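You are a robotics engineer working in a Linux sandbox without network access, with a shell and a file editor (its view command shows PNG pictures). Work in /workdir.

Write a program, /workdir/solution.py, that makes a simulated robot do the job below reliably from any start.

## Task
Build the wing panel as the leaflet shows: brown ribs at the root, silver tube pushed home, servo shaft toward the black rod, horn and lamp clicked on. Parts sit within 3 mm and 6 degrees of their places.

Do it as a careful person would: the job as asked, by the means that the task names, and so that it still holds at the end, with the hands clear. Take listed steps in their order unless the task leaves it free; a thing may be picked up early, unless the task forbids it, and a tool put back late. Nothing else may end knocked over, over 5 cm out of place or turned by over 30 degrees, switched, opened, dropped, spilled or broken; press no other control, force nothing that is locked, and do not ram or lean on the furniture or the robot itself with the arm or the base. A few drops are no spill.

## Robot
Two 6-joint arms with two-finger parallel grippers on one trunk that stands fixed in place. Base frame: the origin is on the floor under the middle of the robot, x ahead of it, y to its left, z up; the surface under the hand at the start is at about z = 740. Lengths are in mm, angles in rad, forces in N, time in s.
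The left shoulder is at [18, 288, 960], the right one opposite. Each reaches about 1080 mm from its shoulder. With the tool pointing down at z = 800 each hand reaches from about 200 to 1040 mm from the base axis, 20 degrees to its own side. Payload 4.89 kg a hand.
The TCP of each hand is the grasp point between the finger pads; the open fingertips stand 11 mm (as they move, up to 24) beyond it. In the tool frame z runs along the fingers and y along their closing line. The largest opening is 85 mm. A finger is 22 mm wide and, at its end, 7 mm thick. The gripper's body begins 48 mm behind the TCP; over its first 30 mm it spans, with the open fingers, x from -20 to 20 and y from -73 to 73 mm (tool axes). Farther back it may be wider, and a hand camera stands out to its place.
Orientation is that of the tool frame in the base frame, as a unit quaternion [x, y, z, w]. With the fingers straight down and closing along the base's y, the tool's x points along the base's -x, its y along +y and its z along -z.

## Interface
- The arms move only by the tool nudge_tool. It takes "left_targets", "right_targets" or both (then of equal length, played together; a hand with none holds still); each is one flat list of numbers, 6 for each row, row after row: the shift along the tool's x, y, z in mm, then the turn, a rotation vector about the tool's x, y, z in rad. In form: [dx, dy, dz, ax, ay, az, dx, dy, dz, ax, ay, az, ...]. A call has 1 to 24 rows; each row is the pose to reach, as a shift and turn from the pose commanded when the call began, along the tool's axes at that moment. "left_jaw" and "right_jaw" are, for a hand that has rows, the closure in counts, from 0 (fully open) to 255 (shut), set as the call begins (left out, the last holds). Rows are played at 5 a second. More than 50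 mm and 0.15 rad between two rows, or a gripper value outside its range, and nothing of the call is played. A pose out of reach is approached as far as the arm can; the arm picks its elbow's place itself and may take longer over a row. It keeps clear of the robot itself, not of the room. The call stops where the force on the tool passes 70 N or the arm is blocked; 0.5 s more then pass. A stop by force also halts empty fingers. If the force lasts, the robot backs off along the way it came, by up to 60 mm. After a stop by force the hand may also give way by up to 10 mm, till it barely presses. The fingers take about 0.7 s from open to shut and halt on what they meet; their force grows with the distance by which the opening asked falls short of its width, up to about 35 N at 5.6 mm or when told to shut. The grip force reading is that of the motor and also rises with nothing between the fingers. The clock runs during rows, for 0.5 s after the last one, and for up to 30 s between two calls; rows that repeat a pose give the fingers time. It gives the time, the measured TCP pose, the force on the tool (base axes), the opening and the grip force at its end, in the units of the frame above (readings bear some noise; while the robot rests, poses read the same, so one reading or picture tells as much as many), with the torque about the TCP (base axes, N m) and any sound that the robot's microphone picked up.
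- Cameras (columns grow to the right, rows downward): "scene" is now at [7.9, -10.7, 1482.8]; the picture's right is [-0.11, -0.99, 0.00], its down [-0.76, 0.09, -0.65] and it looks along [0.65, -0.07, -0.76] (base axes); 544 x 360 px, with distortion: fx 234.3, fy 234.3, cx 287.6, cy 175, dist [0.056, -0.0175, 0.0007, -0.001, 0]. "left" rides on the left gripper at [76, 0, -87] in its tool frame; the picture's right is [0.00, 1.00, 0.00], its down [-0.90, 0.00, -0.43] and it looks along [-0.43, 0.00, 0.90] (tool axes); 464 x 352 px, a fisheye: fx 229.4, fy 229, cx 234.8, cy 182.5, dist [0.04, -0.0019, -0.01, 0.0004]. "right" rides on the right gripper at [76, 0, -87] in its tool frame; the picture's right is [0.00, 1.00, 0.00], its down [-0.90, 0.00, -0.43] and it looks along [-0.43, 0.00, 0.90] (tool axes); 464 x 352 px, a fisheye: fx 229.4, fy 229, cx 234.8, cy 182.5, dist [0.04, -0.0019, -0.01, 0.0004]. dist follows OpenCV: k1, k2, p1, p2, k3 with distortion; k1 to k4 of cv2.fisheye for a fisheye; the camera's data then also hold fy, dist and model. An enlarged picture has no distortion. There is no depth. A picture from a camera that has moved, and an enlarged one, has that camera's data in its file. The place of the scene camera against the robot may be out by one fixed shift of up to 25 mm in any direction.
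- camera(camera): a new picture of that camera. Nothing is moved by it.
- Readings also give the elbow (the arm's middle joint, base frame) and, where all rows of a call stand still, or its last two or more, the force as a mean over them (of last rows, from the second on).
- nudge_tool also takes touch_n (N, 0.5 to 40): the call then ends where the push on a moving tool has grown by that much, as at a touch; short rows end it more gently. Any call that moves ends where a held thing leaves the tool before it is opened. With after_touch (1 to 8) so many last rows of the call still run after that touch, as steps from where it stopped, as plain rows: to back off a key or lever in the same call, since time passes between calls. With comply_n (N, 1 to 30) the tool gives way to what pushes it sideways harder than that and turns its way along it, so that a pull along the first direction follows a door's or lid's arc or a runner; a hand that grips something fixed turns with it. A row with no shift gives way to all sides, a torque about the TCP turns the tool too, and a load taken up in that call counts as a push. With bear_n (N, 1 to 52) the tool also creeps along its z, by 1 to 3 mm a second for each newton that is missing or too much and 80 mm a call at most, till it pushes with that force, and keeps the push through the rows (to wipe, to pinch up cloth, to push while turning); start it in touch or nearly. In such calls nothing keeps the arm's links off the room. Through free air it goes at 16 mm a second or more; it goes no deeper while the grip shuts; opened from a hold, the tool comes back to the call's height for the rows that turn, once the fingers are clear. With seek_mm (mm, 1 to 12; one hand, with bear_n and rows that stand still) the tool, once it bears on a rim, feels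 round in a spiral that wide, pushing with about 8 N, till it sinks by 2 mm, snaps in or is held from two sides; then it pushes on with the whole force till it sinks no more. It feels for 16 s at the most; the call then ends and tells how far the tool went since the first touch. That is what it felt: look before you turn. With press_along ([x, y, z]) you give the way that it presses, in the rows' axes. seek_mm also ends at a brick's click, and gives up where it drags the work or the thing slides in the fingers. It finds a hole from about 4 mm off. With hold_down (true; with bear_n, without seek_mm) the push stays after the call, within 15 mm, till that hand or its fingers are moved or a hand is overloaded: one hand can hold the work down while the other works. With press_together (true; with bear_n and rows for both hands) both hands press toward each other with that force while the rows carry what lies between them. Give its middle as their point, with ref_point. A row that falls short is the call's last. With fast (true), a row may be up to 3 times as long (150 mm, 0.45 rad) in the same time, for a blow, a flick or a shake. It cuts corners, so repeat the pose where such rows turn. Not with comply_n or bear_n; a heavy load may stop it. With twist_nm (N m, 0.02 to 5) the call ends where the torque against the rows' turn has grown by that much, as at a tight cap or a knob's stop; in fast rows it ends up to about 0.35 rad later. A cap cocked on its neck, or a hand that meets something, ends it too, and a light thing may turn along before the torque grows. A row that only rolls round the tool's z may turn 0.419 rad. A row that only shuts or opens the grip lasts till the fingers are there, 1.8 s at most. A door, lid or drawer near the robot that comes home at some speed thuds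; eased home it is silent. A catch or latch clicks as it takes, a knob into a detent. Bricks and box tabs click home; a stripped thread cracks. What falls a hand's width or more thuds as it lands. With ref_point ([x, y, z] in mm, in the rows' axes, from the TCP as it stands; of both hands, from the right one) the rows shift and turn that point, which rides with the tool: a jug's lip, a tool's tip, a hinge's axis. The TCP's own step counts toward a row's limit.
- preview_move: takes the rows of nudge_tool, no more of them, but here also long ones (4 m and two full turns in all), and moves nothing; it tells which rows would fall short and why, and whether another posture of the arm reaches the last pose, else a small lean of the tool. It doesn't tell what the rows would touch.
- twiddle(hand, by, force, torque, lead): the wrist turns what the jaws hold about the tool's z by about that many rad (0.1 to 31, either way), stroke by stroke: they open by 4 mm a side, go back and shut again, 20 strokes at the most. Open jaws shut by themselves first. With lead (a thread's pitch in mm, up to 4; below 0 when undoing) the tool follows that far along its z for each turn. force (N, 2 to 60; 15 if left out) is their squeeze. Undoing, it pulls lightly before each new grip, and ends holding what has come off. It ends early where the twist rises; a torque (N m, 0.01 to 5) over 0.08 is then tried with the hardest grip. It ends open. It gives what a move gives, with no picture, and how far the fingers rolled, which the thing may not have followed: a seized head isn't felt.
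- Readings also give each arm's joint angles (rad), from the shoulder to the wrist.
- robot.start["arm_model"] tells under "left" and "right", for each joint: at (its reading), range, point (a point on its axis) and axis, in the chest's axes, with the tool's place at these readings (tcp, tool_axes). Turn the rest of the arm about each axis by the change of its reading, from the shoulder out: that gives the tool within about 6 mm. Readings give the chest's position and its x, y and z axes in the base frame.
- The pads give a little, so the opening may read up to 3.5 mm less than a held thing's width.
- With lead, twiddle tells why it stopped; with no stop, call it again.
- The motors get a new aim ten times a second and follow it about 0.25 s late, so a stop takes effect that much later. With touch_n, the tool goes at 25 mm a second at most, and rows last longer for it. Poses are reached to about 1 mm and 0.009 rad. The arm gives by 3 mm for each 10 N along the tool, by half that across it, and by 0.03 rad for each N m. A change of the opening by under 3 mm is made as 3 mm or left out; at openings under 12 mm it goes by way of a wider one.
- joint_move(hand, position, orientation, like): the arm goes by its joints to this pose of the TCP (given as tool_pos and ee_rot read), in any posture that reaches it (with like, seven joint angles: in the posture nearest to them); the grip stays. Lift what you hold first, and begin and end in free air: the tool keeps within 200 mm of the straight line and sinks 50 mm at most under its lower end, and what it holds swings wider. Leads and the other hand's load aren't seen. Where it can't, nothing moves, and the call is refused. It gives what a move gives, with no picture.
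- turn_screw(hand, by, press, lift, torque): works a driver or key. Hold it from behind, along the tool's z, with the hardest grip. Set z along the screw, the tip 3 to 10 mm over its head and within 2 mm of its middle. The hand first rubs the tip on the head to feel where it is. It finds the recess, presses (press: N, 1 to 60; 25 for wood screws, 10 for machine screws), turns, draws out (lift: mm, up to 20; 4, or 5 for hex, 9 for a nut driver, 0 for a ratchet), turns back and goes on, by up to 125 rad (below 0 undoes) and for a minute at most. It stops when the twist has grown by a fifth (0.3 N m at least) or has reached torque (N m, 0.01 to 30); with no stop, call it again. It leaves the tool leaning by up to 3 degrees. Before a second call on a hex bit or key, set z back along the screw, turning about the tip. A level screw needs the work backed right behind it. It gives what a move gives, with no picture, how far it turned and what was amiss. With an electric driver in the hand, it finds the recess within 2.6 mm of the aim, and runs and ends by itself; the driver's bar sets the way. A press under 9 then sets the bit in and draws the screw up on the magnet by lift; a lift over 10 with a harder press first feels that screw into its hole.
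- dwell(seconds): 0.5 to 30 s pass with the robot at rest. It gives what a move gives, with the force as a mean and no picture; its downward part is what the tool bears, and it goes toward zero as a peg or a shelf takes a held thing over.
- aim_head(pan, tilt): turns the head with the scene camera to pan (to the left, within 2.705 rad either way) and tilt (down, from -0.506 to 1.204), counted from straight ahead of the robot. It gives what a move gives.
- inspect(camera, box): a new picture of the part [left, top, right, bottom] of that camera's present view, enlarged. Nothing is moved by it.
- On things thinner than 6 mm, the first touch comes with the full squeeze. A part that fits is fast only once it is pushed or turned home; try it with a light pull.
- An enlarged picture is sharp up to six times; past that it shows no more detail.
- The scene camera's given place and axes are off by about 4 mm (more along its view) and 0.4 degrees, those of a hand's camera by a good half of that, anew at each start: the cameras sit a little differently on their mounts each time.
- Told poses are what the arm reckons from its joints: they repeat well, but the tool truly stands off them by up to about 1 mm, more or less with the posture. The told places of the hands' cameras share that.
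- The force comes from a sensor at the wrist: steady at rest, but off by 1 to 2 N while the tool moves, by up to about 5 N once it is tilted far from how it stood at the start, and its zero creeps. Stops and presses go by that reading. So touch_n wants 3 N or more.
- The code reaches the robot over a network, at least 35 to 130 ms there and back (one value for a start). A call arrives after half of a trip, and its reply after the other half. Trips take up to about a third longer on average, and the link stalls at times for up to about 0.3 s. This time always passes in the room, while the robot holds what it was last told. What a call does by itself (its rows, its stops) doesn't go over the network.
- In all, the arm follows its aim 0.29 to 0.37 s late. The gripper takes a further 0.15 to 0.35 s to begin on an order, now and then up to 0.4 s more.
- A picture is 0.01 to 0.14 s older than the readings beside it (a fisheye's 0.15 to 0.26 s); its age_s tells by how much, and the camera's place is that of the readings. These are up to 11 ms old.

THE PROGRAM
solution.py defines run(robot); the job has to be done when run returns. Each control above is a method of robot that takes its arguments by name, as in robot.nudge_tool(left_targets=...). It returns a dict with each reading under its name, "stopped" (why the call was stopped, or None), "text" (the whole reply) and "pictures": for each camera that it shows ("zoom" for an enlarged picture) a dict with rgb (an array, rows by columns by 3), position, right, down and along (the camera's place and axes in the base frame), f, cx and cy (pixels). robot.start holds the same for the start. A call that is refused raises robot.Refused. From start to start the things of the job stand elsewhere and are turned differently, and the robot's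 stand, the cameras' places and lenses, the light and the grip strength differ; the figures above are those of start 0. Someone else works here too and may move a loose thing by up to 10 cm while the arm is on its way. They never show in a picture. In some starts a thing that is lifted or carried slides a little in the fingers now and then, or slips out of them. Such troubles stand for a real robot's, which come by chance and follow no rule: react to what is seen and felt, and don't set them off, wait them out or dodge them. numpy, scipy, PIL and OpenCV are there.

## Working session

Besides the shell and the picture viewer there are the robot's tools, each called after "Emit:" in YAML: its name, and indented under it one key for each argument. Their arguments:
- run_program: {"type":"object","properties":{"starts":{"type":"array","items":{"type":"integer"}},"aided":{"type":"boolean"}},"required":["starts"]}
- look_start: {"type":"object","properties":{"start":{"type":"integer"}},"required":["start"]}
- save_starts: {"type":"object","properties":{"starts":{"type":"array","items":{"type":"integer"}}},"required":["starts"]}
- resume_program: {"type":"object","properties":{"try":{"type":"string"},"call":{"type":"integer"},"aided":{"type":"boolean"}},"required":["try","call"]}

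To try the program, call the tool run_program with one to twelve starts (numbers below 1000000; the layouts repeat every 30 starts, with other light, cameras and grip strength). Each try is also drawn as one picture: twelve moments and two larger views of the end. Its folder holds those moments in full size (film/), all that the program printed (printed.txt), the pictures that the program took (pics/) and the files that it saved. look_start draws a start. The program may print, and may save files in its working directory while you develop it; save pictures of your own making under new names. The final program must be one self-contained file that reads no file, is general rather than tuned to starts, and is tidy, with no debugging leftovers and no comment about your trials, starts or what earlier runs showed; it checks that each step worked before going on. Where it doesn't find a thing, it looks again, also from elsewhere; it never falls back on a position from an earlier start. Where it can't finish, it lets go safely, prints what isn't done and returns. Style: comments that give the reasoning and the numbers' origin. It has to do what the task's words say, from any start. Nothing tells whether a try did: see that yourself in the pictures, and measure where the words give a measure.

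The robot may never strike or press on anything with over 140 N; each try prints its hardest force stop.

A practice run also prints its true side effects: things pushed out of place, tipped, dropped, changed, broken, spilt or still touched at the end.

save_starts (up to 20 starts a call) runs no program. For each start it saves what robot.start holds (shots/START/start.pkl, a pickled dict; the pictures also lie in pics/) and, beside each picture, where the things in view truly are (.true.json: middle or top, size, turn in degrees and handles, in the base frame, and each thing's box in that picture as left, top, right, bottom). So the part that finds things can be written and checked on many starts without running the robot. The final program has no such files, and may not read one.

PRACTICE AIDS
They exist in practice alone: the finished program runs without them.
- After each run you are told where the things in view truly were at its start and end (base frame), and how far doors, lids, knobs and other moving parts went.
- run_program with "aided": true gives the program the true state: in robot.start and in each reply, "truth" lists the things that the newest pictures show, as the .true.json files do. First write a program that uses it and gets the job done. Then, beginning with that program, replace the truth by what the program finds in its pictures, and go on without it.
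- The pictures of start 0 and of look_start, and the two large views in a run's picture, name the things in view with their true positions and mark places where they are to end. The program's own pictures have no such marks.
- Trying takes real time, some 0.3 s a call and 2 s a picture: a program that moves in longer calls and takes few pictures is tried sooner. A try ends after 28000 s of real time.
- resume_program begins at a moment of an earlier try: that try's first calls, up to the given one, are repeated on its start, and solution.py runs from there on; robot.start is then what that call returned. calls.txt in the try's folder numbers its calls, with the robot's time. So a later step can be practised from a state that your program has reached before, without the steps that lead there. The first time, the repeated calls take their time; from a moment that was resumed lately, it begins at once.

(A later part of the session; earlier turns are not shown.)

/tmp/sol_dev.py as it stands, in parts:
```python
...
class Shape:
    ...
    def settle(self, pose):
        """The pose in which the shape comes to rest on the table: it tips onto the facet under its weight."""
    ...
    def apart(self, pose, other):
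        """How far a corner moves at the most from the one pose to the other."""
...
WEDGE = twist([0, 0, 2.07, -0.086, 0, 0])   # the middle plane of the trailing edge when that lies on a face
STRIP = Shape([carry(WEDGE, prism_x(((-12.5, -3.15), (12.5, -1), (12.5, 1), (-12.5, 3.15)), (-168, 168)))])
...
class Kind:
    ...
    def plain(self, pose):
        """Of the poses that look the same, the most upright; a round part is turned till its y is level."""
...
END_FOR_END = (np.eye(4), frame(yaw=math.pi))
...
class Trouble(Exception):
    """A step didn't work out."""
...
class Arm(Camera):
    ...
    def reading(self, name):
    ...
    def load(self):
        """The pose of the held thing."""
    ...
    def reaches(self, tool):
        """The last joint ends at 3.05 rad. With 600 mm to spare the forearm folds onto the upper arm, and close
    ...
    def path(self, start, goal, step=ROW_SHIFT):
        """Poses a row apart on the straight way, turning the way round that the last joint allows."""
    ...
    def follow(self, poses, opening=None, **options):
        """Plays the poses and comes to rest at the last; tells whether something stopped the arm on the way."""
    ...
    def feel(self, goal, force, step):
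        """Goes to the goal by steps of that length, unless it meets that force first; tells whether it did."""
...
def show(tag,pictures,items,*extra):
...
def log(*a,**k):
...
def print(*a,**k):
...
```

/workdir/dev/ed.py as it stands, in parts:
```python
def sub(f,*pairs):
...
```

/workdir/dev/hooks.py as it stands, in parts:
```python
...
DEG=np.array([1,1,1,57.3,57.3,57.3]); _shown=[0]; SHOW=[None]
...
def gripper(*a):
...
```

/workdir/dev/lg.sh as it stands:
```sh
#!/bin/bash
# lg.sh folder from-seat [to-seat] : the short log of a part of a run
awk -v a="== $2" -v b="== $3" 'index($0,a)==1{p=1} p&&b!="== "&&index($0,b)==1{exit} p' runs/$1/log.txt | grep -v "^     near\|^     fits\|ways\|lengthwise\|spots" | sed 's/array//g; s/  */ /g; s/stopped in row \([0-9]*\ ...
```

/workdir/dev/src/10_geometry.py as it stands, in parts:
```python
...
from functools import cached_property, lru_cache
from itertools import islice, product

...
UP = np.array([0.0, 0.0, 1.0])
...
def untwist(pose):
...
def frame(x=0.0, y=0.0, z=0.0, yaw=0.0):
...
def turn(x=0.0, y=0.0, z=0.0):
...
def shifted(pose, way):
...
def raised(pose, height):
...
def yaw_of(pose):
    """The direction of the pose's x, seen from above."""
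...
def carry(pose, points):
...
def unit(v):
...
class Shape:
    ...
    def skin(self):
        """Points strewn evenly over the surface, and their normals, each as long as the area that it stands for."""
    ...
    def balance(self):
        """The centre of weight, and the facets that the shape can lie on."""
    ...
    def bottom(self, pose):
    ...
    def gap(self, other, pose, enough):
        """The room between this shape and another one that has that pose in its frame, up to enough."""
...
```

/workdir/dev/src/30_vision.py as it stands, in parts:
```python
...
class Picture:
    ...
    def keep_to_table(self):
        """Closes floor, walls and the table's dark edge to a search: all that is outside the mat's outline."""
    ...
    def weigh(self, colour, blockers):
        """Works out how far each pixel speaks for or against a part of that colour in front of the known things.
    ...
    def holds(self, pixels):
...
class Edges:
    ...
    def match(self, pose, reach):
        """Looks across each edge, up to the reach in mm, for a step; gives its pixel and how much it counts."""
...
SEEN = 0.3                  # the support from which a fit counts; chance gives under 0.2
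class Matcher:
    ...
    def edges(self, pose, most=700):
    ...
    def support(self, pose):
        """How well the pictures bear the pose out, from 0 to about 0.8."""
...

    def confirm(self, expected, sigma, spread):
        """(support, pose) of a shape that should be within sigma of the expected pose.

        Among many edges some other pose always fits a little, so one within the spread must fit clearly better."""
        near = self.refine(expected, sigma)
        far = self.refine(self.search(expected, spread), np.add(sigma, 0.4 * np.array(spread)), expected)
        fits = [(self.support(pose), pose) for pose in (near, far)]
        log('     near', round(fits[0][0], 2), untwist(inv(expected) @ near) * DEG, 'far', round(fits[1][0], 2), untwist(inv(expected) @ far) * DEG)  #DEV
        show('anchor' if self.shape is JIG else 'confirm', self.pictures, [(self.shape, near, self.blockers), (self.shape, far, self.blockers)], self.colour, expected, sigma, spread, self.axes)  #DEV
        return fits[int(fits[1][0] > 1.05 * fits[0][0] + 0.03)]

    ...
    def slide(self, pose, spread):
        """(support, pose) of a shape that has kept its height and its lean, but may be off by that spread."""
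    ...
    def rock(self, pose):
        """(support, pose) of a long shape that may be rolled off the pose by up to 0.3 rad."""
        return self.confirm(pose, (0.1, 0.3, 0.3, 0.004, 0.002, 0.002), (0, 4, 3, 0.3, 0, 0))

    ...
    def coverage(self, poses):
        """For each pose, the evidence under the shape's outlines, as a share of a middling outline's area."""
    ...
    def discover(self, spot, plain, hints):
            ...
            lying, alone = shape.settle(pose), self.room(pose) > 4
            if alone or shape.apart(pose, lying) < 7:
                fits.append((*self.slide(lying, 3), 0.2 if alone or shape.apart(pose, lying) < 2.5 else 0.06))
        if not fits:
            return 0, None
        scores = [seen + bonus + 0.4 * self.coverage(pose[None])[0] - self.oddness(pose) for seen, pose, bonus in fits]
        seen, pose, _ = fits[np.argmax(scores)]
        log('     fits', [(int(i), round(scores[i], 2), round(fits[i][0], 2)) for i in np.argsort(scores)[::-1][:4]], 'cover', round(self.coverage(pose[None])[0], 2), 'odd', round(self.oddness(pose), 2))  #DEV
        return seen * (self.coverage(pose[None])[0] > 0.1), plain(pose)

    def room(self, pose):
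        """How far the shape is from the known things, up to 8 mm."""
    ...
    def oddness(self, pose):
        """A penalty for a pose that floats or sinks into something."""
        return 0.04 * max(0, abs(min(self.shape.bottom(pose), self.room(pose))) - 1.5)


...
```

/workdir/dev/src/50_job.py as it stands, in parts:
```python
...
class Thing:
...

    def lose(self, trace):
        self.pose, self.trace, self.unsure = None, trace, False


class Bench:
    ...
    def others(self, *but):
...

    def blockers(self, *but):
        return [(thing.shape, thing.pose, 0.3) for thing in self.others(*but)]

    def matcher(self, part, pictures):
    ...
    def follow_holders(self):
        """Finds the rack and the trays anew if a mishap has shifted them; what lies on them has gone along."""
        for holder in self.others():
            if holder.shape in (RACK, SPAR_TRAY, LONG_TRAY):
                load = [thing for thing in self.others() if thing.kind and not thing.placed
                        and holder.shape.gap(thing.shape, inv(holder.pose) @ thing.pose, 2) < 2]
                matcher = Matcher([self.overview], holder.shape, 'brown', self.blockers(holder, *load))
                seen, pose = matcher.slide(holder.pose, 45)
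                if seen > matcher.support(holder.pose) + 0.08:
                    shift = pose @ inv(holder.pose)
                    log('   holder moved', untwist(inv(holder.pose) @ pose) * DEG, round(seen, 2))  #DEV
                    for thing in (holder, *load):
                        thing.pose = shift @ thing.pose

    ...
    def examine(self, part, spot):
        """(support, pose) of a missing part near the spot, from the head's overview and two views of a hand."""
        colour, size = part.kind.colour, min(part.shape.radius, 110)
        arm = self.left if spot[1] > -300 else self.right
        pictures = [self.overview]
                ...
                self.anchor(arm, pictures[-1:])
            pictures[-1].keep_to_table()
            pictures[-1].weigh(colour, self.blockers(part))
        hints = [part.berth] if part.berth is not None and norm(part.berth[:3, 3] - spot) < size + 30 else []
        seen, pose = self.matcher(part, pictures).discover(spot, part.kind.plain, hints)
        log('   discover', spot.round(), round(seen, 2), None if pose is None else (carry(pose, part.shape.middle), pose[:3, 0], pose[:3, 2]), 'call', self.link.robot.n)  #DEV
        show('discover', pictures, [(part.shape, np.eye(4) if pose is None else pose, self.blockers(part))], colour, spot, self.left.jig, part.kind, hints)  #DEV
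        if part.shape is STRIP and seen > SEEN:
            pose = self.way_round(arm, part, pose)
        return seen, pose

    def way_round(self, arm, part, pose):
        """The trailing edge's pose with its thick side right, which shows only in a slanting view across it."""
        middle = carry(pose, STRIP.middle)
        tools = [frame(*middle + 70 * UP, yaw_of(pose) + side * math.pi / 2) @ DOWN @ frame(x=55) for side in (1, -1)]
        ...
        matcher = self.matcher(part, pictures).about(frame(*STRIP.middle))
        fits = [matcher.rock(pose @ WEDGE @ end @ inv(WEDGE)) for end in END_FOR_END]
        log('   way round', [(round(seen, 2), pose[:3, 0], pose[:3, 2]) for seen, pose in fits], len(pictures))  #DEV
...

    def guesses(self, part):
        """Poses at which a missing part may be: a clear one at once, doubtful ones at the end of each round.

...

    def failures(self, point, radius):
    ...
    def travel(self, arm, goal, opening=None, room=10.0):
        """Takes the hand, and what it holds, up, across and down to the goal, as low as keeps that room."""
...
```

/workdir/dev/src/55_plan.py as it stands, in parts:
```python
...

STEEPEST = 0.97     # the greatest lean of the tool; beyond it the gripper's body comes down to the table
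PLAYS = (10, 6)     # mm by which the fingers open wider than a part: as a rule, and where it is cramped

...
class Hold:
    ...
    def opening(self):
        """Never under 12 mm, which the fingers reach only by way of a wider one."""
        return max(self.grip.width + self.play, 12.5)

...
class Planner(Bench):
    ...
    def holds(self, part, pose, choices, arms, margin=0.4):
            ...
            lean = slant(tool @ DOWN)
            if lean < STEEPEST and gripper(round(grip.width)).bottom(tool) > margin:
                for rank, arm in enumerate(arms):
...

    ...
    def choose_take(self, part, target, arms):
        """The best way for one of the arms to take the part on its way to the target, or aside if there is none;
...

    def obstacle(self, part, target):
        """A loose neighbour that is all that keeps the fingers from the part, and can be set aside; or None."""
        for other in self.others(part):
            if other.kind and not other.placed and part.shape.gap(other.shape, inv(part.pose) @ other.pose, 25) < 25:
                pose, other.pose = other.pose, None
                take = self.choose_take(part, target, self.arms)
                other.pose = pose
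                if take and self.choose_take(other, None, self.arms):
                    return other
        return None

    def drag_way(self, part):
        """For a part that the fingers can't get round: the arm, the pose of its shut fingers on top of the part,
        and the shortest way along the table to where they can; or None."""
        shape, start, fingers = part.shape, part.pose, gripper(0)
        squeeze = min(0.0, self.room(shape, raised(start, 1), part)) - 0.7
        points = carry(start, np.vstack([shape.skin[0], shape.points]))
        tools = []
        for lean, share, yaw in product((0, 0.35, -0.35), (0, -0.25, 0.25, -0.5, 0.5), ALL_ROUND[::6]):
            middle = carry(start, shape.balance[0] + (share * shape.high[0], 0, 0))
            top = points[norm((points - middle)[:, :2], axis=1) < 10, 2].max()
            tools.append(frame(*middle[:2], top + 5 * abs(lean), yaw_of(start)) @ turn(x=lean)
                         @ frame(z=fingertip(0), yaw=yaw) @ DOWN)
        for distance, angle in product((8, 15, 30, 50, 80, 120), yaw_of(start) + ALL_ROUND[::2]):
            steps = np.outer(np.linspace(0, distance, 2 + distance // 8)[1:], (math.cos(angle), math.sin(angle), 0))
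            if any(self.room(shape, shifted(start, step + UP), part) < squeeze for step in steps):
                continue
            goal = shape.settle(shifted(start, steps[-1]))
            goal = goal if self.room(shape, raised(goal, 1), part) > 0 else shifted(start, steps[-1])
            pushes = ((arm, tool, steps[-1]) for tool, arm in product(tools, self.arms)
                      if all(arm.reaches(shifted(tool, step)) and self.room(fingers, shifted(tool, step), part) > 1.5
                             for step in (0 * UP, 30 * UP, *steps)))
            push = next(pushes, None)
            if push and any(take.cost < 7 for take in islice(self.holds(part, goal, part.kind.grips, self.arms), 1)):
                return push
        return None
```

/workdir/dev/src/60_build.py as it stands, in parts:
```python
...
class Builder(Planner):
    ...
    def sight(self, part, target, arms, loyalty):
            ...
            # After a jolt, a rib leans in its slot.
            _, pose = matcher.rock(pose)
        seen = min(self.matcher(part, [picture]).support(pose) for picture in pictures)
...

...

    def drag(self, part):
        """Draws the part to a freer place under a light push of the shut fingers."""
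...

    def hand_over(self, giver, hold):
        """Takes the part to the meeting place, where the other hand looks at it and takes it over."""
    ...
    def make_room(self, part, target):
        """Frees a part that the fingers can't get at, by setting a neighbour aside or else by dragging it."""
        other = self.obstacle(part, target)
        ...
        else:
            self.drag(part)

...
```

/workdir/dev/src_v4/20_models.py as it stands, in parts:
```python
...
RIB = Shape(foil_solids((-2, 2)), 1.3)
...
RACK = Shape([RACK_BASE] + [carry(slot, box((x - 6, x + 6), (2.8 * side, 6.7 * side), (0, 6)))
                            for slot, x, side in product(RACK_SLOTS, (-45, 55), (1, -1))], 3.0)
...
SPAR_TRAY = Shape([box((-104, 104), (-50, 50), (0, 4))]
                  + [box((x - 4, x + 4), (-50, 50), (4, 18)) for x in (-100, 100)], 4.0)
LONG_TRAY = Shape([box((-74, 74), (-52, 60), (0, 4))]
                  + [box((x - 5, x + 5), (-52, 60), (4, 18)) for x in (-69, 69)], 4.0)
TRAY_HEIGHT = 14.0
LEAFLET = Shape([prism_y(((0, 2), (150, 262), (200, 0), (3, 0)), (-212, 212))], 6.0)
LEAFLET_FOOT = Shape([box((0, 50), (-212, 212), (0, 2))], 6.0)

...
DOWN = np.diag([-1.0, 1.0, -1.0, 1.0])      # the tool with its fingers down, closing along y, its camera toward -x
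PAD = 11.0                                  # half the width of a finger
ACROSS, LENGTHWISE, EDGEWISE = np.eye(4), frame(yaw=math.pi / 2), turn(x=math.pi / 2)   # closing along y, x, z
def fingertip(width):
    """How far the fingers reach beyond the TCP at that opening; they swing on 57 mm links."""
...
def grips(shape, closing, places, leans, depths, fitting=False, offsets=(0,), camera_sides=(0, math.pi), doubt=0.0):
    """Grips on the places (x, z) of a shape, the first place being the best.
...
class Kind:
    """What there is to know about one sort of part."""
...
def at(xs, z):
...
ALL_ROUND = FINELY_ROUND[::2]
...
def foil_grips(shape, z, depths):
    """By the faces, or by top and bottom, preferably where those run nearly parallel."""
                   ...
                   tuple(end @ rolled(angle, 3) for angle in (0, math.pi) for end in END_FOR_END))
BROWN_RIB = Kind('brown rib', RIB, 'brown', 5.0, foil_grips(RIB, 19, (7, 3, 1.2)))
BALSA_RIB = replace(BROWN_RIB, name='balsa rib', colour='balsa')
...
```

```bash
cd /workdir; cat > /tmp/e.py <<'E'
import sys; sys.path.insert(0,'dev')
from ed import sub
sub('30_vision.py','''    def confirm(self, expected''','''    def sharpness(self, pose):
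        """The share of the shape's edges, creases included, that show as a step of any colour."""
        return np.concatenate([[0], *(e.match(pose, 0.4)[1] for e in self.edges(pose))]).mean()

    def confirm(self, expected''',
'''        """(support, pose) of a long shape that may be rolled off the pose by up to 0.3 rad."""
        return self.confirm(pose, (0.1, 0.3, 0.3, 0.004, 0.002, 0.002), (0, 4, 3, 0.3, 0, 0))''',
'''        """The pose of a long shape that may be rolled off the given one by up to 0.3 rad."""
        return self.confirm(pose, (0.1, 0.3, 0.3, 0.004, 0.002, 0.002), (0, 4, 3, 0.3, 0, 0))[1]''')
sub('50_job.py',('''        fits = [matcher.rock(pose @ WEDGE''','''    def guesses(self'''),
'''        pose = max((matcher.rock(pose @ WEDGE @ end @ inv(WEDGE)) for end in END_FOR_END), key=matcher.sharpness)
        log('   way round', round(matcher.sharpness(pose), 2), pose[:3, 0], pose[:3, 2], len(pictures))  #DEV
        show('round', pictures, [(STRIP, pose, self.blockers(part))])  #DEV
        lying = STRIP.settle(pose)
        return part.kind.plain(lying if STRIP.apart(pose, lying) < 2.5 else pose)

''')
sub('60_build.py','_, pose = matcher.rock(pose)','pose = matcher.rock(pose)')
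E
python /tmp/e.py; FAULTS="{'all':1,'seed':4,'early':6,'share':0.6,'rows':18,'limit':480,'times':(1,2),'only':['rib 1','rib 4','wing tip']}" dev/build.sh
```

```text
(no output)
```

Emit:
run_program:
  starts: [13,2,8,14]
  aided: true

```text
start 13: the program ran to its end; ended at 609 s after 378 calls; force stops 0; side effects: none; picture: runs/032_start13/film.png
truly, at the start (base frame, mm): spruce spar middle [439.0, 96.0, 757.0], turned -91.0 degrees; spruce spar middle [473.0, 96.0, 757.0], turned -91.0 degrees; spruce spar middle [507.0, 95.0, 757.0], turned -91.0 degrees; plywood rib middle [757.0, -304.0, 759.0], turned -106.0 degrees; plywood rib middle [781.0, -218.0, 759.0], turned -106.0 degrees; plywood rib middle [740.0, -362.0, 759.0], turned -106.0 degrees; balsa rib middle [790.0, -189.0, 759.0], turned -106.0 degrees; balsa rib middle [765.0, -275.0, 759.0], turned -106.0 degrees; balsa rib middle [749.0, -333.0, 759.0], turned -106.0 degrees; balsa rib middle [773.0, -247.0, 759.0], turned -106.0 degrees; white wing tip middle [516.0, -192.0, 757.0], turned 23.0 degrees; carbon rod middle [609.0, 510.0, 757.0], turned 6.0 degrees; aluminium joiner tube middle [613.0, 475.0, 758.0], turned 6.0 degrees; trailing edge strip middle [605.0, 553.0, 756.0], turned 6.0 degrees; servo mount middle [497.0, 398.0, 747.0], turned 165.0 degrees; aileron servo middle [560.0, 315.0, 757.0], turned -79.0 degrees
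truly, at the end (base frame, mm): spruce spar middle [439.0, 96.0, 757.0], turned -91.0 degrees; spruce spar middle [473.0, 96.0, 757.0], turned -91.0 degrees; spruce spar middle [507.0, 95.0, 757.0], turned -91.0 degrees; plywood rib middle [788.0, -291.0, 759.0], turned -105.0 degrees; plywood rib middle [812.0, -211.0, 759.0], turned -105.0 degrees; plywood rib middle [779.0, -309.0, 754.0], turned -114.0 degrees; balsa rib middle [824.0, -197.0, 759.0], turned -106.0 degrees; balsa rib middle [799.0, -284.0, 759.0], turned -106.0 degrees; balsa rib middle [784.0, -338.0, 759.0], turned -106.0 degrees; balsa rib middle [808.0, -255.0, 759.0], turned -106.0 degrees; white wing tip middle [516.0, -192.0, 757.0], turned 23.0 degrees; carbon rod middle [609.0, 510.0, 757.0], turned 6.0 degrees; aluminium joiner tube middle [613.0, 475.0, 758.0], turned 6.0 degrees; trailing edge strip middle [605.0, 553.0, 756.0], turned 6.0 degrees; servo mount middle [497.0, 398.0, 747.0], turned 165.0 degrees; aileron servo middle [560.0, 315.0, 757.0], turned -79.0 degrees
rib 1: the brown rib slipped out of the fingers
rib 1: the brown rib slipped out of the fingers
rib 1: the brown rib slipped out of the fingers
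rib 1: the fingers met something on their way to the brown rib
rib 1: the fingers met something on their way to the brown rib
rib 1: the fingers met something on their way to the brown rib
rib 1: the fingers met something on their way to the brown rib
rib 1: the fingers met something on their way to the brown rib
FAILED rib 1 the rib 1 could not be fitted
given up
OFF: []

start 2: the program ran to its end; ended at 715 s after 446 calls; force stops 0; side effects: none; picture: runs/032_start2/film.png
truly, at the start (base frame, mm): spruce spar middle [494.0, -50.0, 757.0], turned -90.0 degrees; spruce spar middle [528.0, -50.0, 757.0], turned -90.0 degrees; spruce spar middle [562.0, -50.0, 757.0], turned -90.0 degrees; plywood rib middle [743.0, -448.0, 759.0], turned -84.0 degrees; plywood rib middle [733.0, -359.0, 759.0], turned -84.0 degrees; plywood rib middle [750.0, -508.0, 759.0], turned -84.0 degrees; balsa rib middle [730.0, -329.0, 759.0], turned -84.0 degrees; balsa rib middle [740.0, -418.0, 759.0], turned -84.0 degrees; balsa rib middle [747.0, -478.0, 759.0], turned -84.0 degrees; balsa rib middle [737.0, -389.0, 759.0], turned -84.0 degrees; white wing tip middle [549.0, -458.0, 757.0], turned -144.0 degrees; carbon rod middle [679.0, 343.0, 757.0], turned 0.0 degrees; aluminium joiner tube middle [679.0, 307.0, 758.0], turned 0.0 degrees; trailing edge strip middle [680.0, 386.0, 756.0], turned 0.0 degrees; servo mount middle [794.0, 193.0, 747.0], turned -23.0 degrees; aileron servo middle [657.0, 233.0, 757.0], turned 7.0 degrees
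truly, at the end (base frame, mm): spruce spar middle [494.0, -50.0, 757.0], turned -90.0 degrees; spruce spar middle [528.0, -50.0, 757.0], turned -90.0 degrees; spruce spar middle [562.0, -50.0, 757.0], turned -90.0 degrees; plywood rib middle [743.0, -448.0, 759.0], turned -84.0 degrees; plywood rib middle [693.0, 115.0, 784.0], turned -90.0 degrees; plywood rib middle [750.0, -508.0, 759.0], turned -84.0 degrees; balsa rib middle [172.0, -48.0, 58.0], turned -169.0 degrees; balsa rib middle [740.0, -418.0, 759.0], turned -84.0 degrees; balsa rib middle [747.0, -478.0, 759.0], turned -84.0 degrees; balsa rib middle [693.0, -20.0, 784.0], turned -90.0 degrees; white wing tip middle [694.0, -222.0, 787.0], turned -90.0 degrees; carbon rod middle [679.0, 343.0, 757.0], turned 0.0 degrees; aluminium joiner tube middle [679.0, 307.0, 758.0], turned 0.0 degrees; trailing edge strip middle [680.0, 386.0, 756.0], turned 0.0 degrees; servo mount middle [794.0, 193.0, 747.0], turned -23.0 degrees; aileron servo middle [657.0, 233.0, 757.0], turned 7.0 degrees
rib 1: the brown rib slipped out of the fingers
rib 1: the brown rib slipped out of the fingers
rib 4: the balsa rib slipped out of the fingers
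rib 4: the balsa rib slipped out of the fingers
rib 4: the balsa rib slipped out of the fingers
wing tip: the wing tip slipped out of the fingers
wing tip: the wing tip slipped out of the fingers
OFF: []

start 8: the program ran to its end; ended at 535 s after 336 calls; force stops 0; side effects: none; picture: runs/032_start8/film.png
truly, at the start (base frame, mm): spruce spar middle [480.0, 103.0, 757.0], turned -93.0 degrees; spruce spar middle [514.0, 101.0, 757.0], turned -93.0 degrees; spruce spar middle [548.0, 99.0, 757.0], turned -93.0 degrees; plywood rib middle [753.0, -272.0, 759.0], turned -86.0 degrees; plywood rib middle [748.0, -182.0, 759.0], turned -86.0 degrees; plywood rib middle [757.0, -332.0, 759.0], turned -86.0 degrees; balsa rib middle [746.0, -152.0, 759.0], turned -86.0 degrees; balsa rib middle [751.0, -242.0, 759.0], turned -86.0 degrees; balsa rib middle [755.0, -302.0, 759.0], turned -86.0 degrees; balsa rib middle [750.0, -212.0, 759.0], turned -86.0 degrees; white wing tip middle [539.0, -228.0, 757.0], turned 74.0 degrees; carbon rod middle [693.0, 494.0, 757.0], turned 11.0 degrees; aluminium joiner tube middle [700.0, 459.0, 758.0], turned 11.0 degrees; trailing edge strip middle [685.0, 537.0, 756.0], turned 11.0 degrees; servo mount middle [483.0, 350.0, 747.0], turned 103.0 degrees; aileron servo middle [556.0, 312.0, 757.0], turned 65.0 degrees
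truly, at the end (base frame, mm): spruce spar middle [480.0, 103.0, 757.0], turned -93.0 degrees; spruce spar middle [514.0, 101.0, 757.0], turned -93.0 degrees; spruce spar middle [548.0, 99.0, 757.0], turned -93.0 degrees; plywood rib middle [753.0, -273.0, 759.0], turned -87.0 degrees; plywood rib middle [693.0, 265.0, 784.0], turned -90.0 degrees; plywood rib middle [756.0, -332.0, 759.0], turned -87.0 degrees; balsa rib middle [693.0, 130.0, 784.0], turned -90.0 degrees; balsa rib middle [751.0, -243.0, 759.0], turned -87.0 degrees; balsa rib middle [755.0, -302.0, 759.0], turned -87.0 degrees; balsa rib middle [749.0, -213.0, 759.0], turned -87.0 degrees; white wing tip middle [693.0, -72.0, 787.0], turned -90.0 degrees; carbon rod middle [693.0, 494.0, 757.0], turned 11.0 degrees; aluminium joiner tube middle [700.0, 459.0, 758.0], turned 11.0 degrees; trailing edge strip middle [685.0, 537.0, 756.0], turned 11.0 degrees; servo mount middle [483.0, 350.0, 747.0], turned 103.0 degrees; aileron servo middle [556.0, 312.0, 757.0], turned 65.0 degrees
rib 1: the brown rib slipped out of the fingers
rib 1: the brown rib slipped out of the fingers
rib 4: the balsa rib slipped out of the fingers
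rib 4: the balsa rib slipped out of the fingers
wing tip: the wing tip slipped out of the fingers
wing tip: the wing tip slipped out of the fingers
OFF: []

start 14: the program ran to its end; ended at 475 s after 363 calls; force stops 0; side effects: none; picture: runs/032_start14/film.png
truly, at the start (base frame, mm): spruce spar middle [382.0, 118.0, 757.0], turned -85.0 degrees; spruce spar middle [416.0, 121.0, 757.0], turned -85.0 degrees; spruce spar middle [449.0, 124.0, 757.0], turned -85.0 degrees; plywood rib middle [660.0, -296.0, 759.0], turned -78.0 degrees; plywood rib middle [642.0, -208.0, 759.0], turned -78.0 degrees; plywood rib middle [673.0, -355.0, 759.0], turned -78.0 degrees; balsa rib middle [636.0, -178.0, 759.0], turned -78.0 degrees; balsa rib middle [654.0, -267.0, 759.0], turned -78.0 degrees; balsa rib middle [666.0, -325.0, 759.0], turned -78.0 degrees; balsa rib middle [648.0, -237.0, 759.0], turned -78.0 degrees; white wing tip middle [429.0, -292.0, 757.0], turned -106.0 degrees; carbon rod middle [535.0, 492.0, 757.0], turned 12.0 degrees; aluminium joiner tube middle [542.0, 457.0, 758.0], turned 12.0 degrees; trailing edge strip middle [526.0, 534.0, 756.0], turned 12.0 degrees; servo mount middle [409.0, 387.0, 747.0], turned -9.0 degrees; aileron servo middle [632.0, 355.0, 757.0], turned 87.0 degrees
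truly, at the end (base frame, mm): spruce spar middle [382.0, 118.0, 757.0], turned -85.0 degrees; spruce spar middle [416.0, 121.0, 757.0], turned -85.0 degrees; spruce spar middle [449.0, 124.0, 757.0], turned -85.0 degrees; plywood rib middle [660.0, -296.0, 759.0], turned -78.0 degrees; plywood rib middle [593.0, 265.0, 784.0], turned -90.0 degrees; plywood rib middle [673.0, -355.0, 759.0], turned -78.0 degrees; balsa rib middle [594.0, 130.0, 784.0], turned -90.0 degrees; balsa rib middle [654.0, -267.0, 759.0], turned -78.0 degrees; balsa rib middle [666.0, -325.0, 759.0], turned -78.0 degrees; balsa rib middle [648.0, -237.0, 759.0], turned -78.0 degrees; white wing tip middle [593.0, -72.0, 787.0], turned -90.0 degrees; carbon rod middle [535.0, 492.0, 757.0], turned 12.0 degrees; aluminium joiner tube middle [542.0, 457.0, 758.0], turned 12.0 degrees; trailing edge strip middle [526.0, 534.0, 756.0], turned 12.0 degrees; servo mount middle [409.0, 387.0, 747.0], turned -9.0 degrees; aileron servo middle [633.0, 351.0, 757.0], turned 93.0 degrees
rib 1: the brown rib slipped out of the fingers
rib 1: the brown rib slipped out of the fingers
wing tip: the wing tip slipped out of the fingers
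wing tip: the wing tip slipped out of the fingers
OFF: []
```

```bash
cd /workdir; dev/lg.sh 032_start13 "rib 1" "zzz" | cut -c1-150 | head -60; echo; dev/lg.sh 032_start2 "rib 4" "wing" | cut -c1-150 | head -30
```

```text
== rib 1 call 44 t 65.9
 sight [5.42 0.32 0.11 0.06 -0.02 0.04] 0.65
 grasp right [0. 0. 19.] dir [0. 0. -1.] w 4.0 lean 0.01 roll -0.38 cost 0.1 call 51
 closed 4.0 miss [0.19 0.19 0.2 0.07 0.1 0.06] force [-0.2, 0.0, 0.2]
 INJECT
 DROP at [128.31 -361.94 47.72 -0.41 0.02 -12.18] width 0.0 call 60
rib 1: the brown rib slipped out of the fingers
 discover [160. -467. 15.] 0.49 (([159.41, -467.68, 20.2]), ([0.97, -0.26, 0.]), ([-0., -0., 1.])) call 83
 sight [0.12 -0.19 0. 0.02 0.01 -0.04] 0.52
 sight [5.95 -0.59 0.13 0.05 -0.05 0.14] 0.65
 grasp right [0. 0. 19.] dir [0. 0. -1.] w 4.0 lean 0.01 roll -0.26 cost 0.1 call 94
 closed 4.0 miss [-0.08 -0.13 0.21 0.08 0.24 0.18] force [-0.1, -1.0, -0.6]
 INJECT
 DROP at [113.05 -438.72 47.49 -0.54 -0.12 -12.42] width 0.0 call 103
rib 1: the brown rib slipped out of the fingers
 discover [164. -466. 15.] 0.3 (([129.3 , -556.85, 12.75]), ([-0.89, 0.45, 0.1]), ([0.45, 0.82, 0.35])) call 126
 discover [134. -554. 15.] 0.46 (([136.33, -549.82, 20.04]), ([0.97, -0.26, -0.]), ([0., -0., 1.])) call 134
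 sight [-0.09 0.3 0.11 -0.01 -0.02 -0.05] 0.54
 sight [7.05 -1.26 0.11 0.04 -0.02 0.2] 0.64
 grasp right [0. 0. 19.] dir [0. 0. -1.] w 4.0 lean 0.01 roll -0.17 cost 0.0 call 145
 closed 4.0 miss [0.35 0.3 -0.43 0.02 -0.13 0.05] force [-0.2, -0.2, 0.3]
 INJECT
 DROP at [103.2 -502.88 46.3 -0.62 -0.1 -12.7] width 0.0 call 154
rib 1: the brown rib slipped out of the fingers
 discover [129. -556. 15.] 0.56 (([125.54, -567.26, 14.87]), ([0.97, -0.23, -0.]), ([0.23, 0.97, 0.01])) call 177
 sight [-0.02 -0.27 0.06 0.01 0.08 -0.11] 0.65
 make room None
 drag right [118.99 -567.04 41.05] [14.58 -3.52 0.] call 181
 dragged [14. -3.17 -0.23] [-1.7, 1.3, 6.4] None
 holder moved [15.23 0.5 0.18 0.19 -0.12 0.1] 0.35
 discover [165. -466. 15.] 0.55 (([135.64, -568.9 , 16.32]), ([0.97, -0.24, -0.]), ([0.24, 0.97, -0.])) call 209
 sight [-0.15 0.09 -0.12 0.03 0.01 0.02] 0.65
 make room None
 drag right [128.91 -568.82 42.12] [29.16 -7.06 0.] call 213
 dragged [29.37 -7.01 -0.55] [-2.3, 0.3, 6.7] None
 holder moved [26.81 1. 0.08 0.08 -0.01 0.23] 0.35
 discover [190. -473. 15.] 0.54 (([162.41, -575.54, 15.44]), ([0.97, -0.23, -0.]), ([0.23, 0.97, -0.07])) call 241
 sight [0.06 -0.05 -0. 0.01 -0.02 0.03] 0.67
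 grasp right [58. 0. 10.] dir [0. 1. -0.] w 17.1 lean 0.07 roll -0.21 cost 5.2 call 248
rib 1: the fingers met something on their way to the brown rib
 discover [189. -473. 15.] 0.54 (([162.33, -575.59, 15.24]), ([0.97, -0.23, -0.]), ([0.23, 0.97, -0.08])) call 272
 sight [-0.06 -0.15 0.13 0.03 0.06 0.03] 0.66
 grasp right [58. -0. 10.] dir [0.34 0.94 -0.] w 17.4 lean 0.36 roll -0.2 cost 7.1 call 279
rib 1: the fingers met something on their way to the brown rib
 discover [167. -551. 15.] 0.57 (([162.6 , -575.31, 16.1]), ([0.97, -0.23, -0.01]), ([0.23, 0.97, 0.01])) call 303
 sight [0.38 0.19 -0.38 -0. -0.07 -0.15] 0.52
 grasp right [58. -0. 10.] dir [-0.34 0.94 -0.] w 17.1 lean 0.35 roll -0.15 cost 7.6 call 310
rib 1: the fingers met something on their way to the brown rib
 discover [167. -551. 15.] 0.58 (([162.26, -575.64, 14.7]), ([0.97, -0.23, 0.]), ([0.23, 0.97, -0.03])) call 334
 sight [-0.14 -0.33 0.27 0. 0.07 0.08] 0.67
 grasp right [58. 0. 10.] dir [0. 1. -0.] w 17.1 lean 0.03 roll -0.19 cost 8.4 call 341
rib 1: the fingers met something on their way to the brown rib
 discover [167. -550. 15.] 0.56 (([162.68, -575.36, 16.08]), ([0.97, -0.23, -0.01]), ([0.23, 0.97, 0.01])) call 365
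 sight [0.1 0.13 -0.38 -0. -0.04 -0.14] 0.51
 grasp right [58. -0. 10.] dir [-0.34 0.94 -0.] w 17.1 lean 0.36 roll -0.15 cost 9.6 call 372
rib 1: the fingers met something on their way to the brown rib
FAILED rib 1 the rib 1 could not be fitted
given up
Not done: lower spar, rib 1, rib 2, rib 3, rib 4, rib 5, rib 6, rib 7, wing tip, front top spar, rear top spar, trailing edge, black ro
OFF: []

== rib 4 call 153 t 247.2
 sight [-0.62 0.44 0.22 0.02 -0.01 0.01] 0.69
 grasp right [0. 0. 19.] dir [0. 0. -1.] w 4.0 lean 0.0 roll 0.18 cost 0.0 call 160
 closed 3.9 miss [-0.11 -0.06 0.11 0.17 0. -0.24] force [1.0, 0.5, 0.9]
 INJECT
 DROP at [50.66 -356.13 47.6 -0.29 -0.12 5.04] width 0.0 call 169
rib 4: the balsa rib slipped out of the fingers
 discover [31. -417. 15.] 0.74 (([54.04, -418.42, 10.]), ([1. , -0.06, 0.06]), ([0.07, 0.96, -0.28])) call 186
 sight [-0.04 0.05 0.2 0. 0.07 -0.04] 0.76
 grasp right [42. 0. 10.] dir [0. 1. -0.] w 18.7 lean 0.29 roll -0.14 cost 3.4 call 193
 closed 18.7 miss [0.36 -0.07 0.08 0.08 0.17 0.13] force [0.3, -0.2, 1.1]
 INJECT
 DROP at [-219.63 -122.66 80.77 -45.18 2.52 -6.09] width 0.0 call 204
rib 4: the balsa rib slipped out of the fingers
 holder moved [-0.57 1.54 0.03 0.06 -0.02 -0.01] 0.38
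 discover [279. -82. 15.] 0.27 (([251.38, -90.28, 23.5]), ([-0.11, -0.99, -0.02]), ([-0.44, 0.07, -0.89])) call 221
 discover [281. -373. 15.] 0.0 (([237.21, -310.09, 52.86]), ([0.13, 0.99, -0.02]), ([-0.55, 0.05, -0.83])) call 233
 discover [301. -266. 15.] 0.35 (([241.11, -308.06, 60.25]), ([-0.11, -0.99, 0.06]), ([-0.24, 0.08, 0.97])) call 243
 discover [-219. -113. 0.] 0.0 (([-173.19, -144.1 , 1.94]), ([0.03, -1. , 0.]), ([1. , 0.03, 0.])) call 251
 sight [7.84 3.85 -1.43 0.1 0.36 1.37] 0.4
 sight [-0.6 0.02 0.11 0.02 0.03 -0.11] 0.71
 grasp right [0. 0. 19.] dir [0. 0. -1.] w 4.0 lean 0.0 roll 0.26 cost 0.0 call 264
 closed 3.9 miss [0.04 0.12 0.21 0.05 0.07 -0.03] force [0.8, -0.5, 0.7]
 INJECT
 DROP at [53.7 -381.96 48.02 -0.29 -0.07 4.25] width 0.0 call 273
rib 4: the balsa rib slipped out of the fingers
 discover [50. -470. 15.] 0.72 (([63.55, -466.2 , 14.66]), ([0.99, 0.15, 0.]), ([-0.15, 0.99, -0.])) call 290
 sight [0.15 -0.18 0.27 -0. 0. 0.03] 0.68
 grasp right [-25. 0. 10.] dir [0. 1. -0.] w 28.0 lean 0.0 roll 0.25 cost 1.9 call 297
 closed 28.1 miss [0.14 -0.07 0.36 -0.07 -0.22 -0.02] force [0.6, -0.6, 1.0]
```

```bash
cd /workdir; python dev/cases.py runs/032_start13 236 247 4 0.9 discover,sight; python - <<'E'
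import pickle
f=open('runs/032_start13/rec.pkl','rb'); R=[]
while True:
    try: R.append(pickle.load(f))
    except EOFError: break
for i in (248,249,279,280):
    name,k,r=R[i]; print(i,k.get('touch_n'),[round(v,1) for v in k['right_targets'][-6:-3]],r['right_tool_pos'],r['right_width'],r['right_wrist_force'],r['right_moment'])
E
```

```text
248 None [-0.0, 1.3, 18.1] [835.1, -324.8, 800.1] 26.8 [-0.2, -0.8, -0.3] [0.12, -0.01, -0.01]
249 5 [-0.0, -0.0, 25.0] [834.6, -325.8, 781.3] 26.8 [-0.3, -0.5, 1.0] [0.1, 0.03, -0.02]
279 None [5.6, 1.3, 15.3] [818.2, -320.1, 801.5] 23.6 [0.8, -1.7, 0.6] [0.27, 0.12, 0.04]
280 5 [-0.0, -0.0, 30.0] [824.8, -323.1, 783.9] 23.6 [1.2, -1.4, 0.8] [0.24, 0.15, 0.02]
```

View /tmp/m.png

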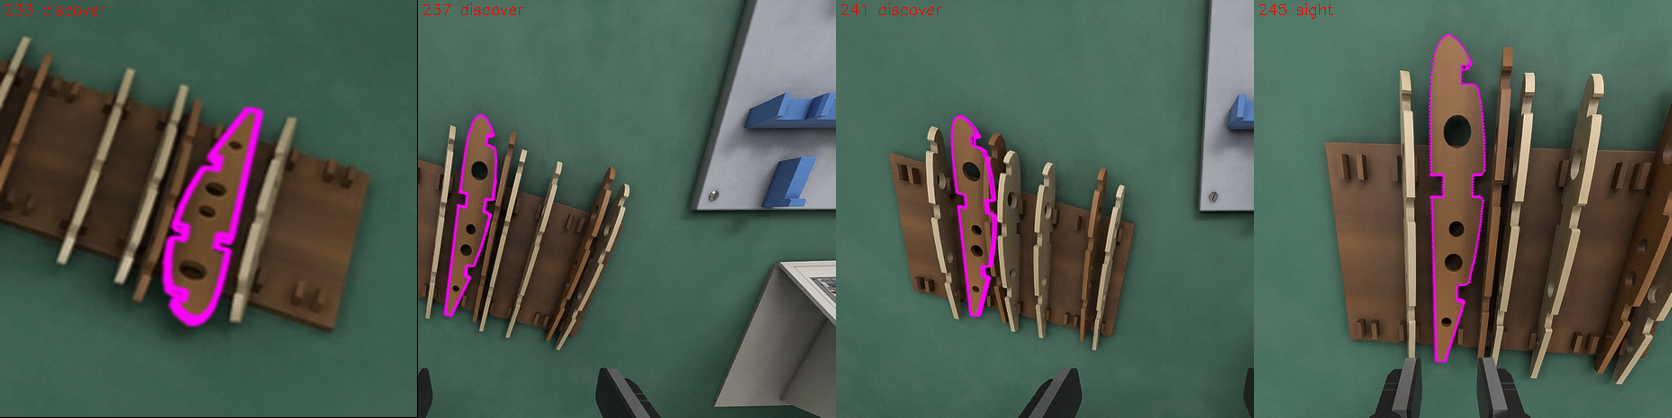

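```bash
cd /workdir; cat > /tmp/e.py <<'E'
import sys; sys.path.insert(0,'dev')
from ed import sub
sub('10_geometry.py','import islice, product','import combinations, islice, product')
sub('20_models.py',
"BROWN_RIB = Kind('brown rib', RIB, 'brown', 5.0, foil_grips(RIB, 19, (7, 3, 1.2)))",
'''# Close to a neighbour, only the fingers' thin ends fit beside a rib.
BROWN_RIB = Kind('brown rib', RIB, 'brown', 5.0,
                 foil_grips(RIB, 19, (7, 3, 1.2)) + grips(RIB, ACROSS, at((-8, -43), 24), (0,), (2,), True, doubt=2))''',
'''TRAY_HEIGHT = 14.0
''','''TRAY_HEIGHT = 14.0
HOLDERS = (RACK, SPAR_TRAY, LONG_TRAY)
''')
sub('30_vision.py',
'''        """A penalty for a pose that floats or sinks into something."""
        return 0.04 * max(0, abs(min(self.shape.bottom(pose), self.room(pose))) - 1.5)''',
'''        """A penalty for a pose that floats, sinks into something, or is that of a known twin."""
        twin = any(shape is self.shape and shape.apart(pose, where) < 7 for shape, where, _ in self.blockers)
        return twin + 0.04 * max(0, abs(min(self.shape.bottom(pose), self.room(pose))) - 1.5)''',
'''        return seen * (self.coverage(pose[None])[0] > 0.1), plain(pose)''',
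'''        return seen * (self.coverage(pose[None])[0] > 0.1 and self.oddness(pose) < 1), plain(pose)''')
sub('50_job.py',
'''    def blockers(self, *but):''','''    def loose(self, *but):
        return [thing for thing in self.others(*but) if thing.kind and not thing.placed]

    def blockers(self, *but):''',
'''    def lose(self, trace):''','''    def near(self, other, distance):
        return self.shape.gap(other.shape, inv(self.pose) @ other.pose, distance) < distance

    def lose(self, trace):''',
'''            if holder.shape in (RACK, SPAR_TRAY, LONG_TRAY):
                load = [thing for thing in self.others() if thing.kind and not thing.placed
                        and holder.shape.gap(thing.shape, inv(holder.pose) @ thing.pose, 2) < 2]
''','''            if holder.shape in HOLDERS:
                load = [thing for thing in self.loose() if holder.near(thing, 2)]
''',
'''            pictures[-1].keep_to_table()
            pictures[-1].weigh(colour, self.blockers(part))
''','''            pictures[-1].keep_to_table()
        # What a falling part hits is jolted; where its model then stands off it, it would be taken for the part.
        for other in self.loose():
            if norm(carry(other.pose, other.shape.middle) - spot) < size + 30:
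                matcher = self.matcher(other, pictures[1:])
                seen, pose = matcher.slide(other.pose, 8)
                pose = matcher.rock(pose) if other.shape is RIB else pose
                log('   refit', other.kind.name, untwist(inv(other.pose) @ pose) * DEG, round(matcher.support(other.pose), 2), round(matcher.support(pose), 2)) if other.shape.apart(pose, other.pose) > 2.5 else 0  #DEV
                if matcher.support(pose) > max(SEEN, matcher.support(other.pose) + 0.05):
                    other.pose = pose
        for picture in pictures:
            picture.weigh(colour, self.blockers(part))
''')
sub('55_plan.py',
"PLAYS = (10, 6)     # mm by which the fingers open wider than a part: as a rule, and where it is cramped",
"PLAYS = (10, 6, 3.5)    # mm by which the fingers open wider than a part: as a rule, and where it is cramped",
"STEEPEST = 0.97     #","STEEPEST = 0.97         #",
'''        """Never under 12 mm, which the fingers reach only by way of a wider one."""
        return max(self.grip.width + self.play, 12.5)''','''        return self.grip.width + self.play''',
'''            if lean < STEEPEST and gripper(round(grip.width)).bottom(tool) > margin:''',
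'''            # After three failures at one place, the part had better be moved before the next try.
            if lean < STEEPEST and gripper(round(grip.width)).bottom(tool) > margin and self.failures(tool[:3, 3], 12) < 3:''',
('''    def obstacle(self, part, target):''',None),
'''    def obstacle(self, part, target):
        """A loose neighbour to set aside, which alone or with a second one keeps the fingers from the part; or None."""
        near = [other for other in self.loose(part) if part.near(other, 25)]
        for group in (*combinations(near, 1), *combinations(near, 2)):
            things, self.things = self.things, [thing for thing in self.things if thing not in group]
            take = self.choose_take(part, target, self.arms)
            self.things = things
            for other in group if take else ():
                if self.choose_take(other, None, self.arms):
                    return other
        return None

    def shoves(self, part, angle):
        """Ways for the shut fingers to shift the part in that direction, as (pose, whether they press on it).

        They push from behind, or draw it along from above; but that would take a rack or tray along as well."""
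        shape, start, ahead = part.shape, part.pose, frame(yaw=angle)
        points = carry(start, np.vstack([shape.skin[0], shape.points]))
        lifted = frame(z=fingertip(0))
        if abs(math.sin(angle - yaw_of(start))) < 0.1 or shape.radius < 50:
            reach = points @ ahead[:3, 0]
            x, y, z = points[reach < reach.min() + 1.5].mean(0)
            for offset, yaw in product((0, 4, -4, 6.5, -6.5), (0, math.pi)):
                yield frame(x, y, max(z - 1.5, 1.6)) @ ahead @ frame(-PAD - 3, offset, 0, yaw) @ lifted @ DOWN, False
        if shape.bottom(start) < 2 or not any(thing.shape in HOLDERS and thing.near(part, 2) for thing in self.others()):
            for lean, share, yaw in product((0, 0.35, -0.35), (0, -0.25, 0.25, -0.5, 0.5), ALL_ROUND[::6]):
                x, y, _ = carry(start, shape.balance[0] + (share * shape.high[0], 0, 0))
                top = points[norm(points[:, :2] - (x, y), axis=1) < 10, 2].max() + 5 * abs(lean)
                yield frame(x, y, top, yaw_of(start)) @ turn(x=lean) @ frame(yaw=yaw) @ lifted @ DOWN, True

    def way_out(self, part):
        """For a part that the fingers can't get round: the arm, its shove, and the shortest way along the table to
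        where they can; or None."""
        shape, start = part.shape, part.pose
        squeeze = min(0.0, self.room(shape, raised(start, 1), part)) - 0.7
        for distance, angle in product((8, 15, 30, 50, 80, 120), yaw_of(start) + ALL_ROUND[::2]):
            steps = np.outer(np.linspace(0, distance, 2 + distance // 8)[1:], (math.cos(angle), math.sin(angle), 0))
            if any(self.room(shape, shifted(start, step + UP), part) < squeeze for step in steps):
                continue
            goal = shape.settle(shifted(start, steps[-1]))
            goal = goal if self.room(shape, raised(goal, 1), part) > 0 else shifted(start, steps[-1])
            if not any(take.cost < 7 for take in islice(self.holds(part, goal, part.kind.grips, self.arms), 1)):
                continue
            for (tool, presses), arm in product(self.shoves(part, angle), self.arms):
                poses = [shifted(tool, step) for step in (0 * UP, 15 * UP, 30 * UP, *steps, steps[-1] * (1 + 3 / distance))]
                if all(arm.reaches(pose) and self.room(gripper(0), pose, part) > 1.2 for pose in poses):
                    return arm, tool, presses, steps[-1]
        return None
''')
sub('60_build.py',
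('''    def drag(self, part):''','''    def hand_over('''),
'''    def shove(self, part):
        """Shifts the part to a freer place with the shut fingers."""
        plan = self.way_out(part)
        if plan is None:
            self.failed_grips.append(carry(part.pose, part.shape.middle))
            raise Trouble(f'the fingers cannot get at the {part.kind.name}')
        arm, tool, presses, way = plan
        log('   shove', arm.name, tool[:3, 3], way, presses, 'call', self.link.robot.n)  #DEV
        self.travel(arm, raised(tool, max(12, part.shape.top(part.pose) + 30 - tool[2, 3])), 0)
        part.lose(shifted(part.pose, way))
        if presses:
            arm.feel(raised(tool, -4), 3, 2)
            poses = arm.path(arm.tool, shifted(arm.tool, way), 6)
            arm.follow(poses[:1] + poses, bear_n=5, press_along=(-UP @ tool[:3, :3]).tolist())
        else:
            arm.feel(tool, 3, 3)
            arm.feel(shifted(arm.tool, way + 3 * unit(way)), 4, 3)
        log('   shoved', (arm.tool - tool)[:3, 3], arm.reading('wrist_force'), self.link.reply['stopped'])  #DEV

''','self.drag(part)','self.shove(part)','or else by dragging it','or else by shoving it')
E
python /tmp/e.py; FAULTS="{'all':1,'seed':5,'early':5,'share':0.9,'rows':18,'limit':400,'times':(1,),'only':['rib 1','rib 2','rib 3','rib 4','rib 5','rib 6']}" dev/build.sh; grep -n "early" dev/hooks.py | cut -c1-160
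```

```text
90:    rows=_FAULTS.get('early',7) if rng.random()<_FAULTS.get('share',0.7) else _FAULTS.get('rows',22)
```

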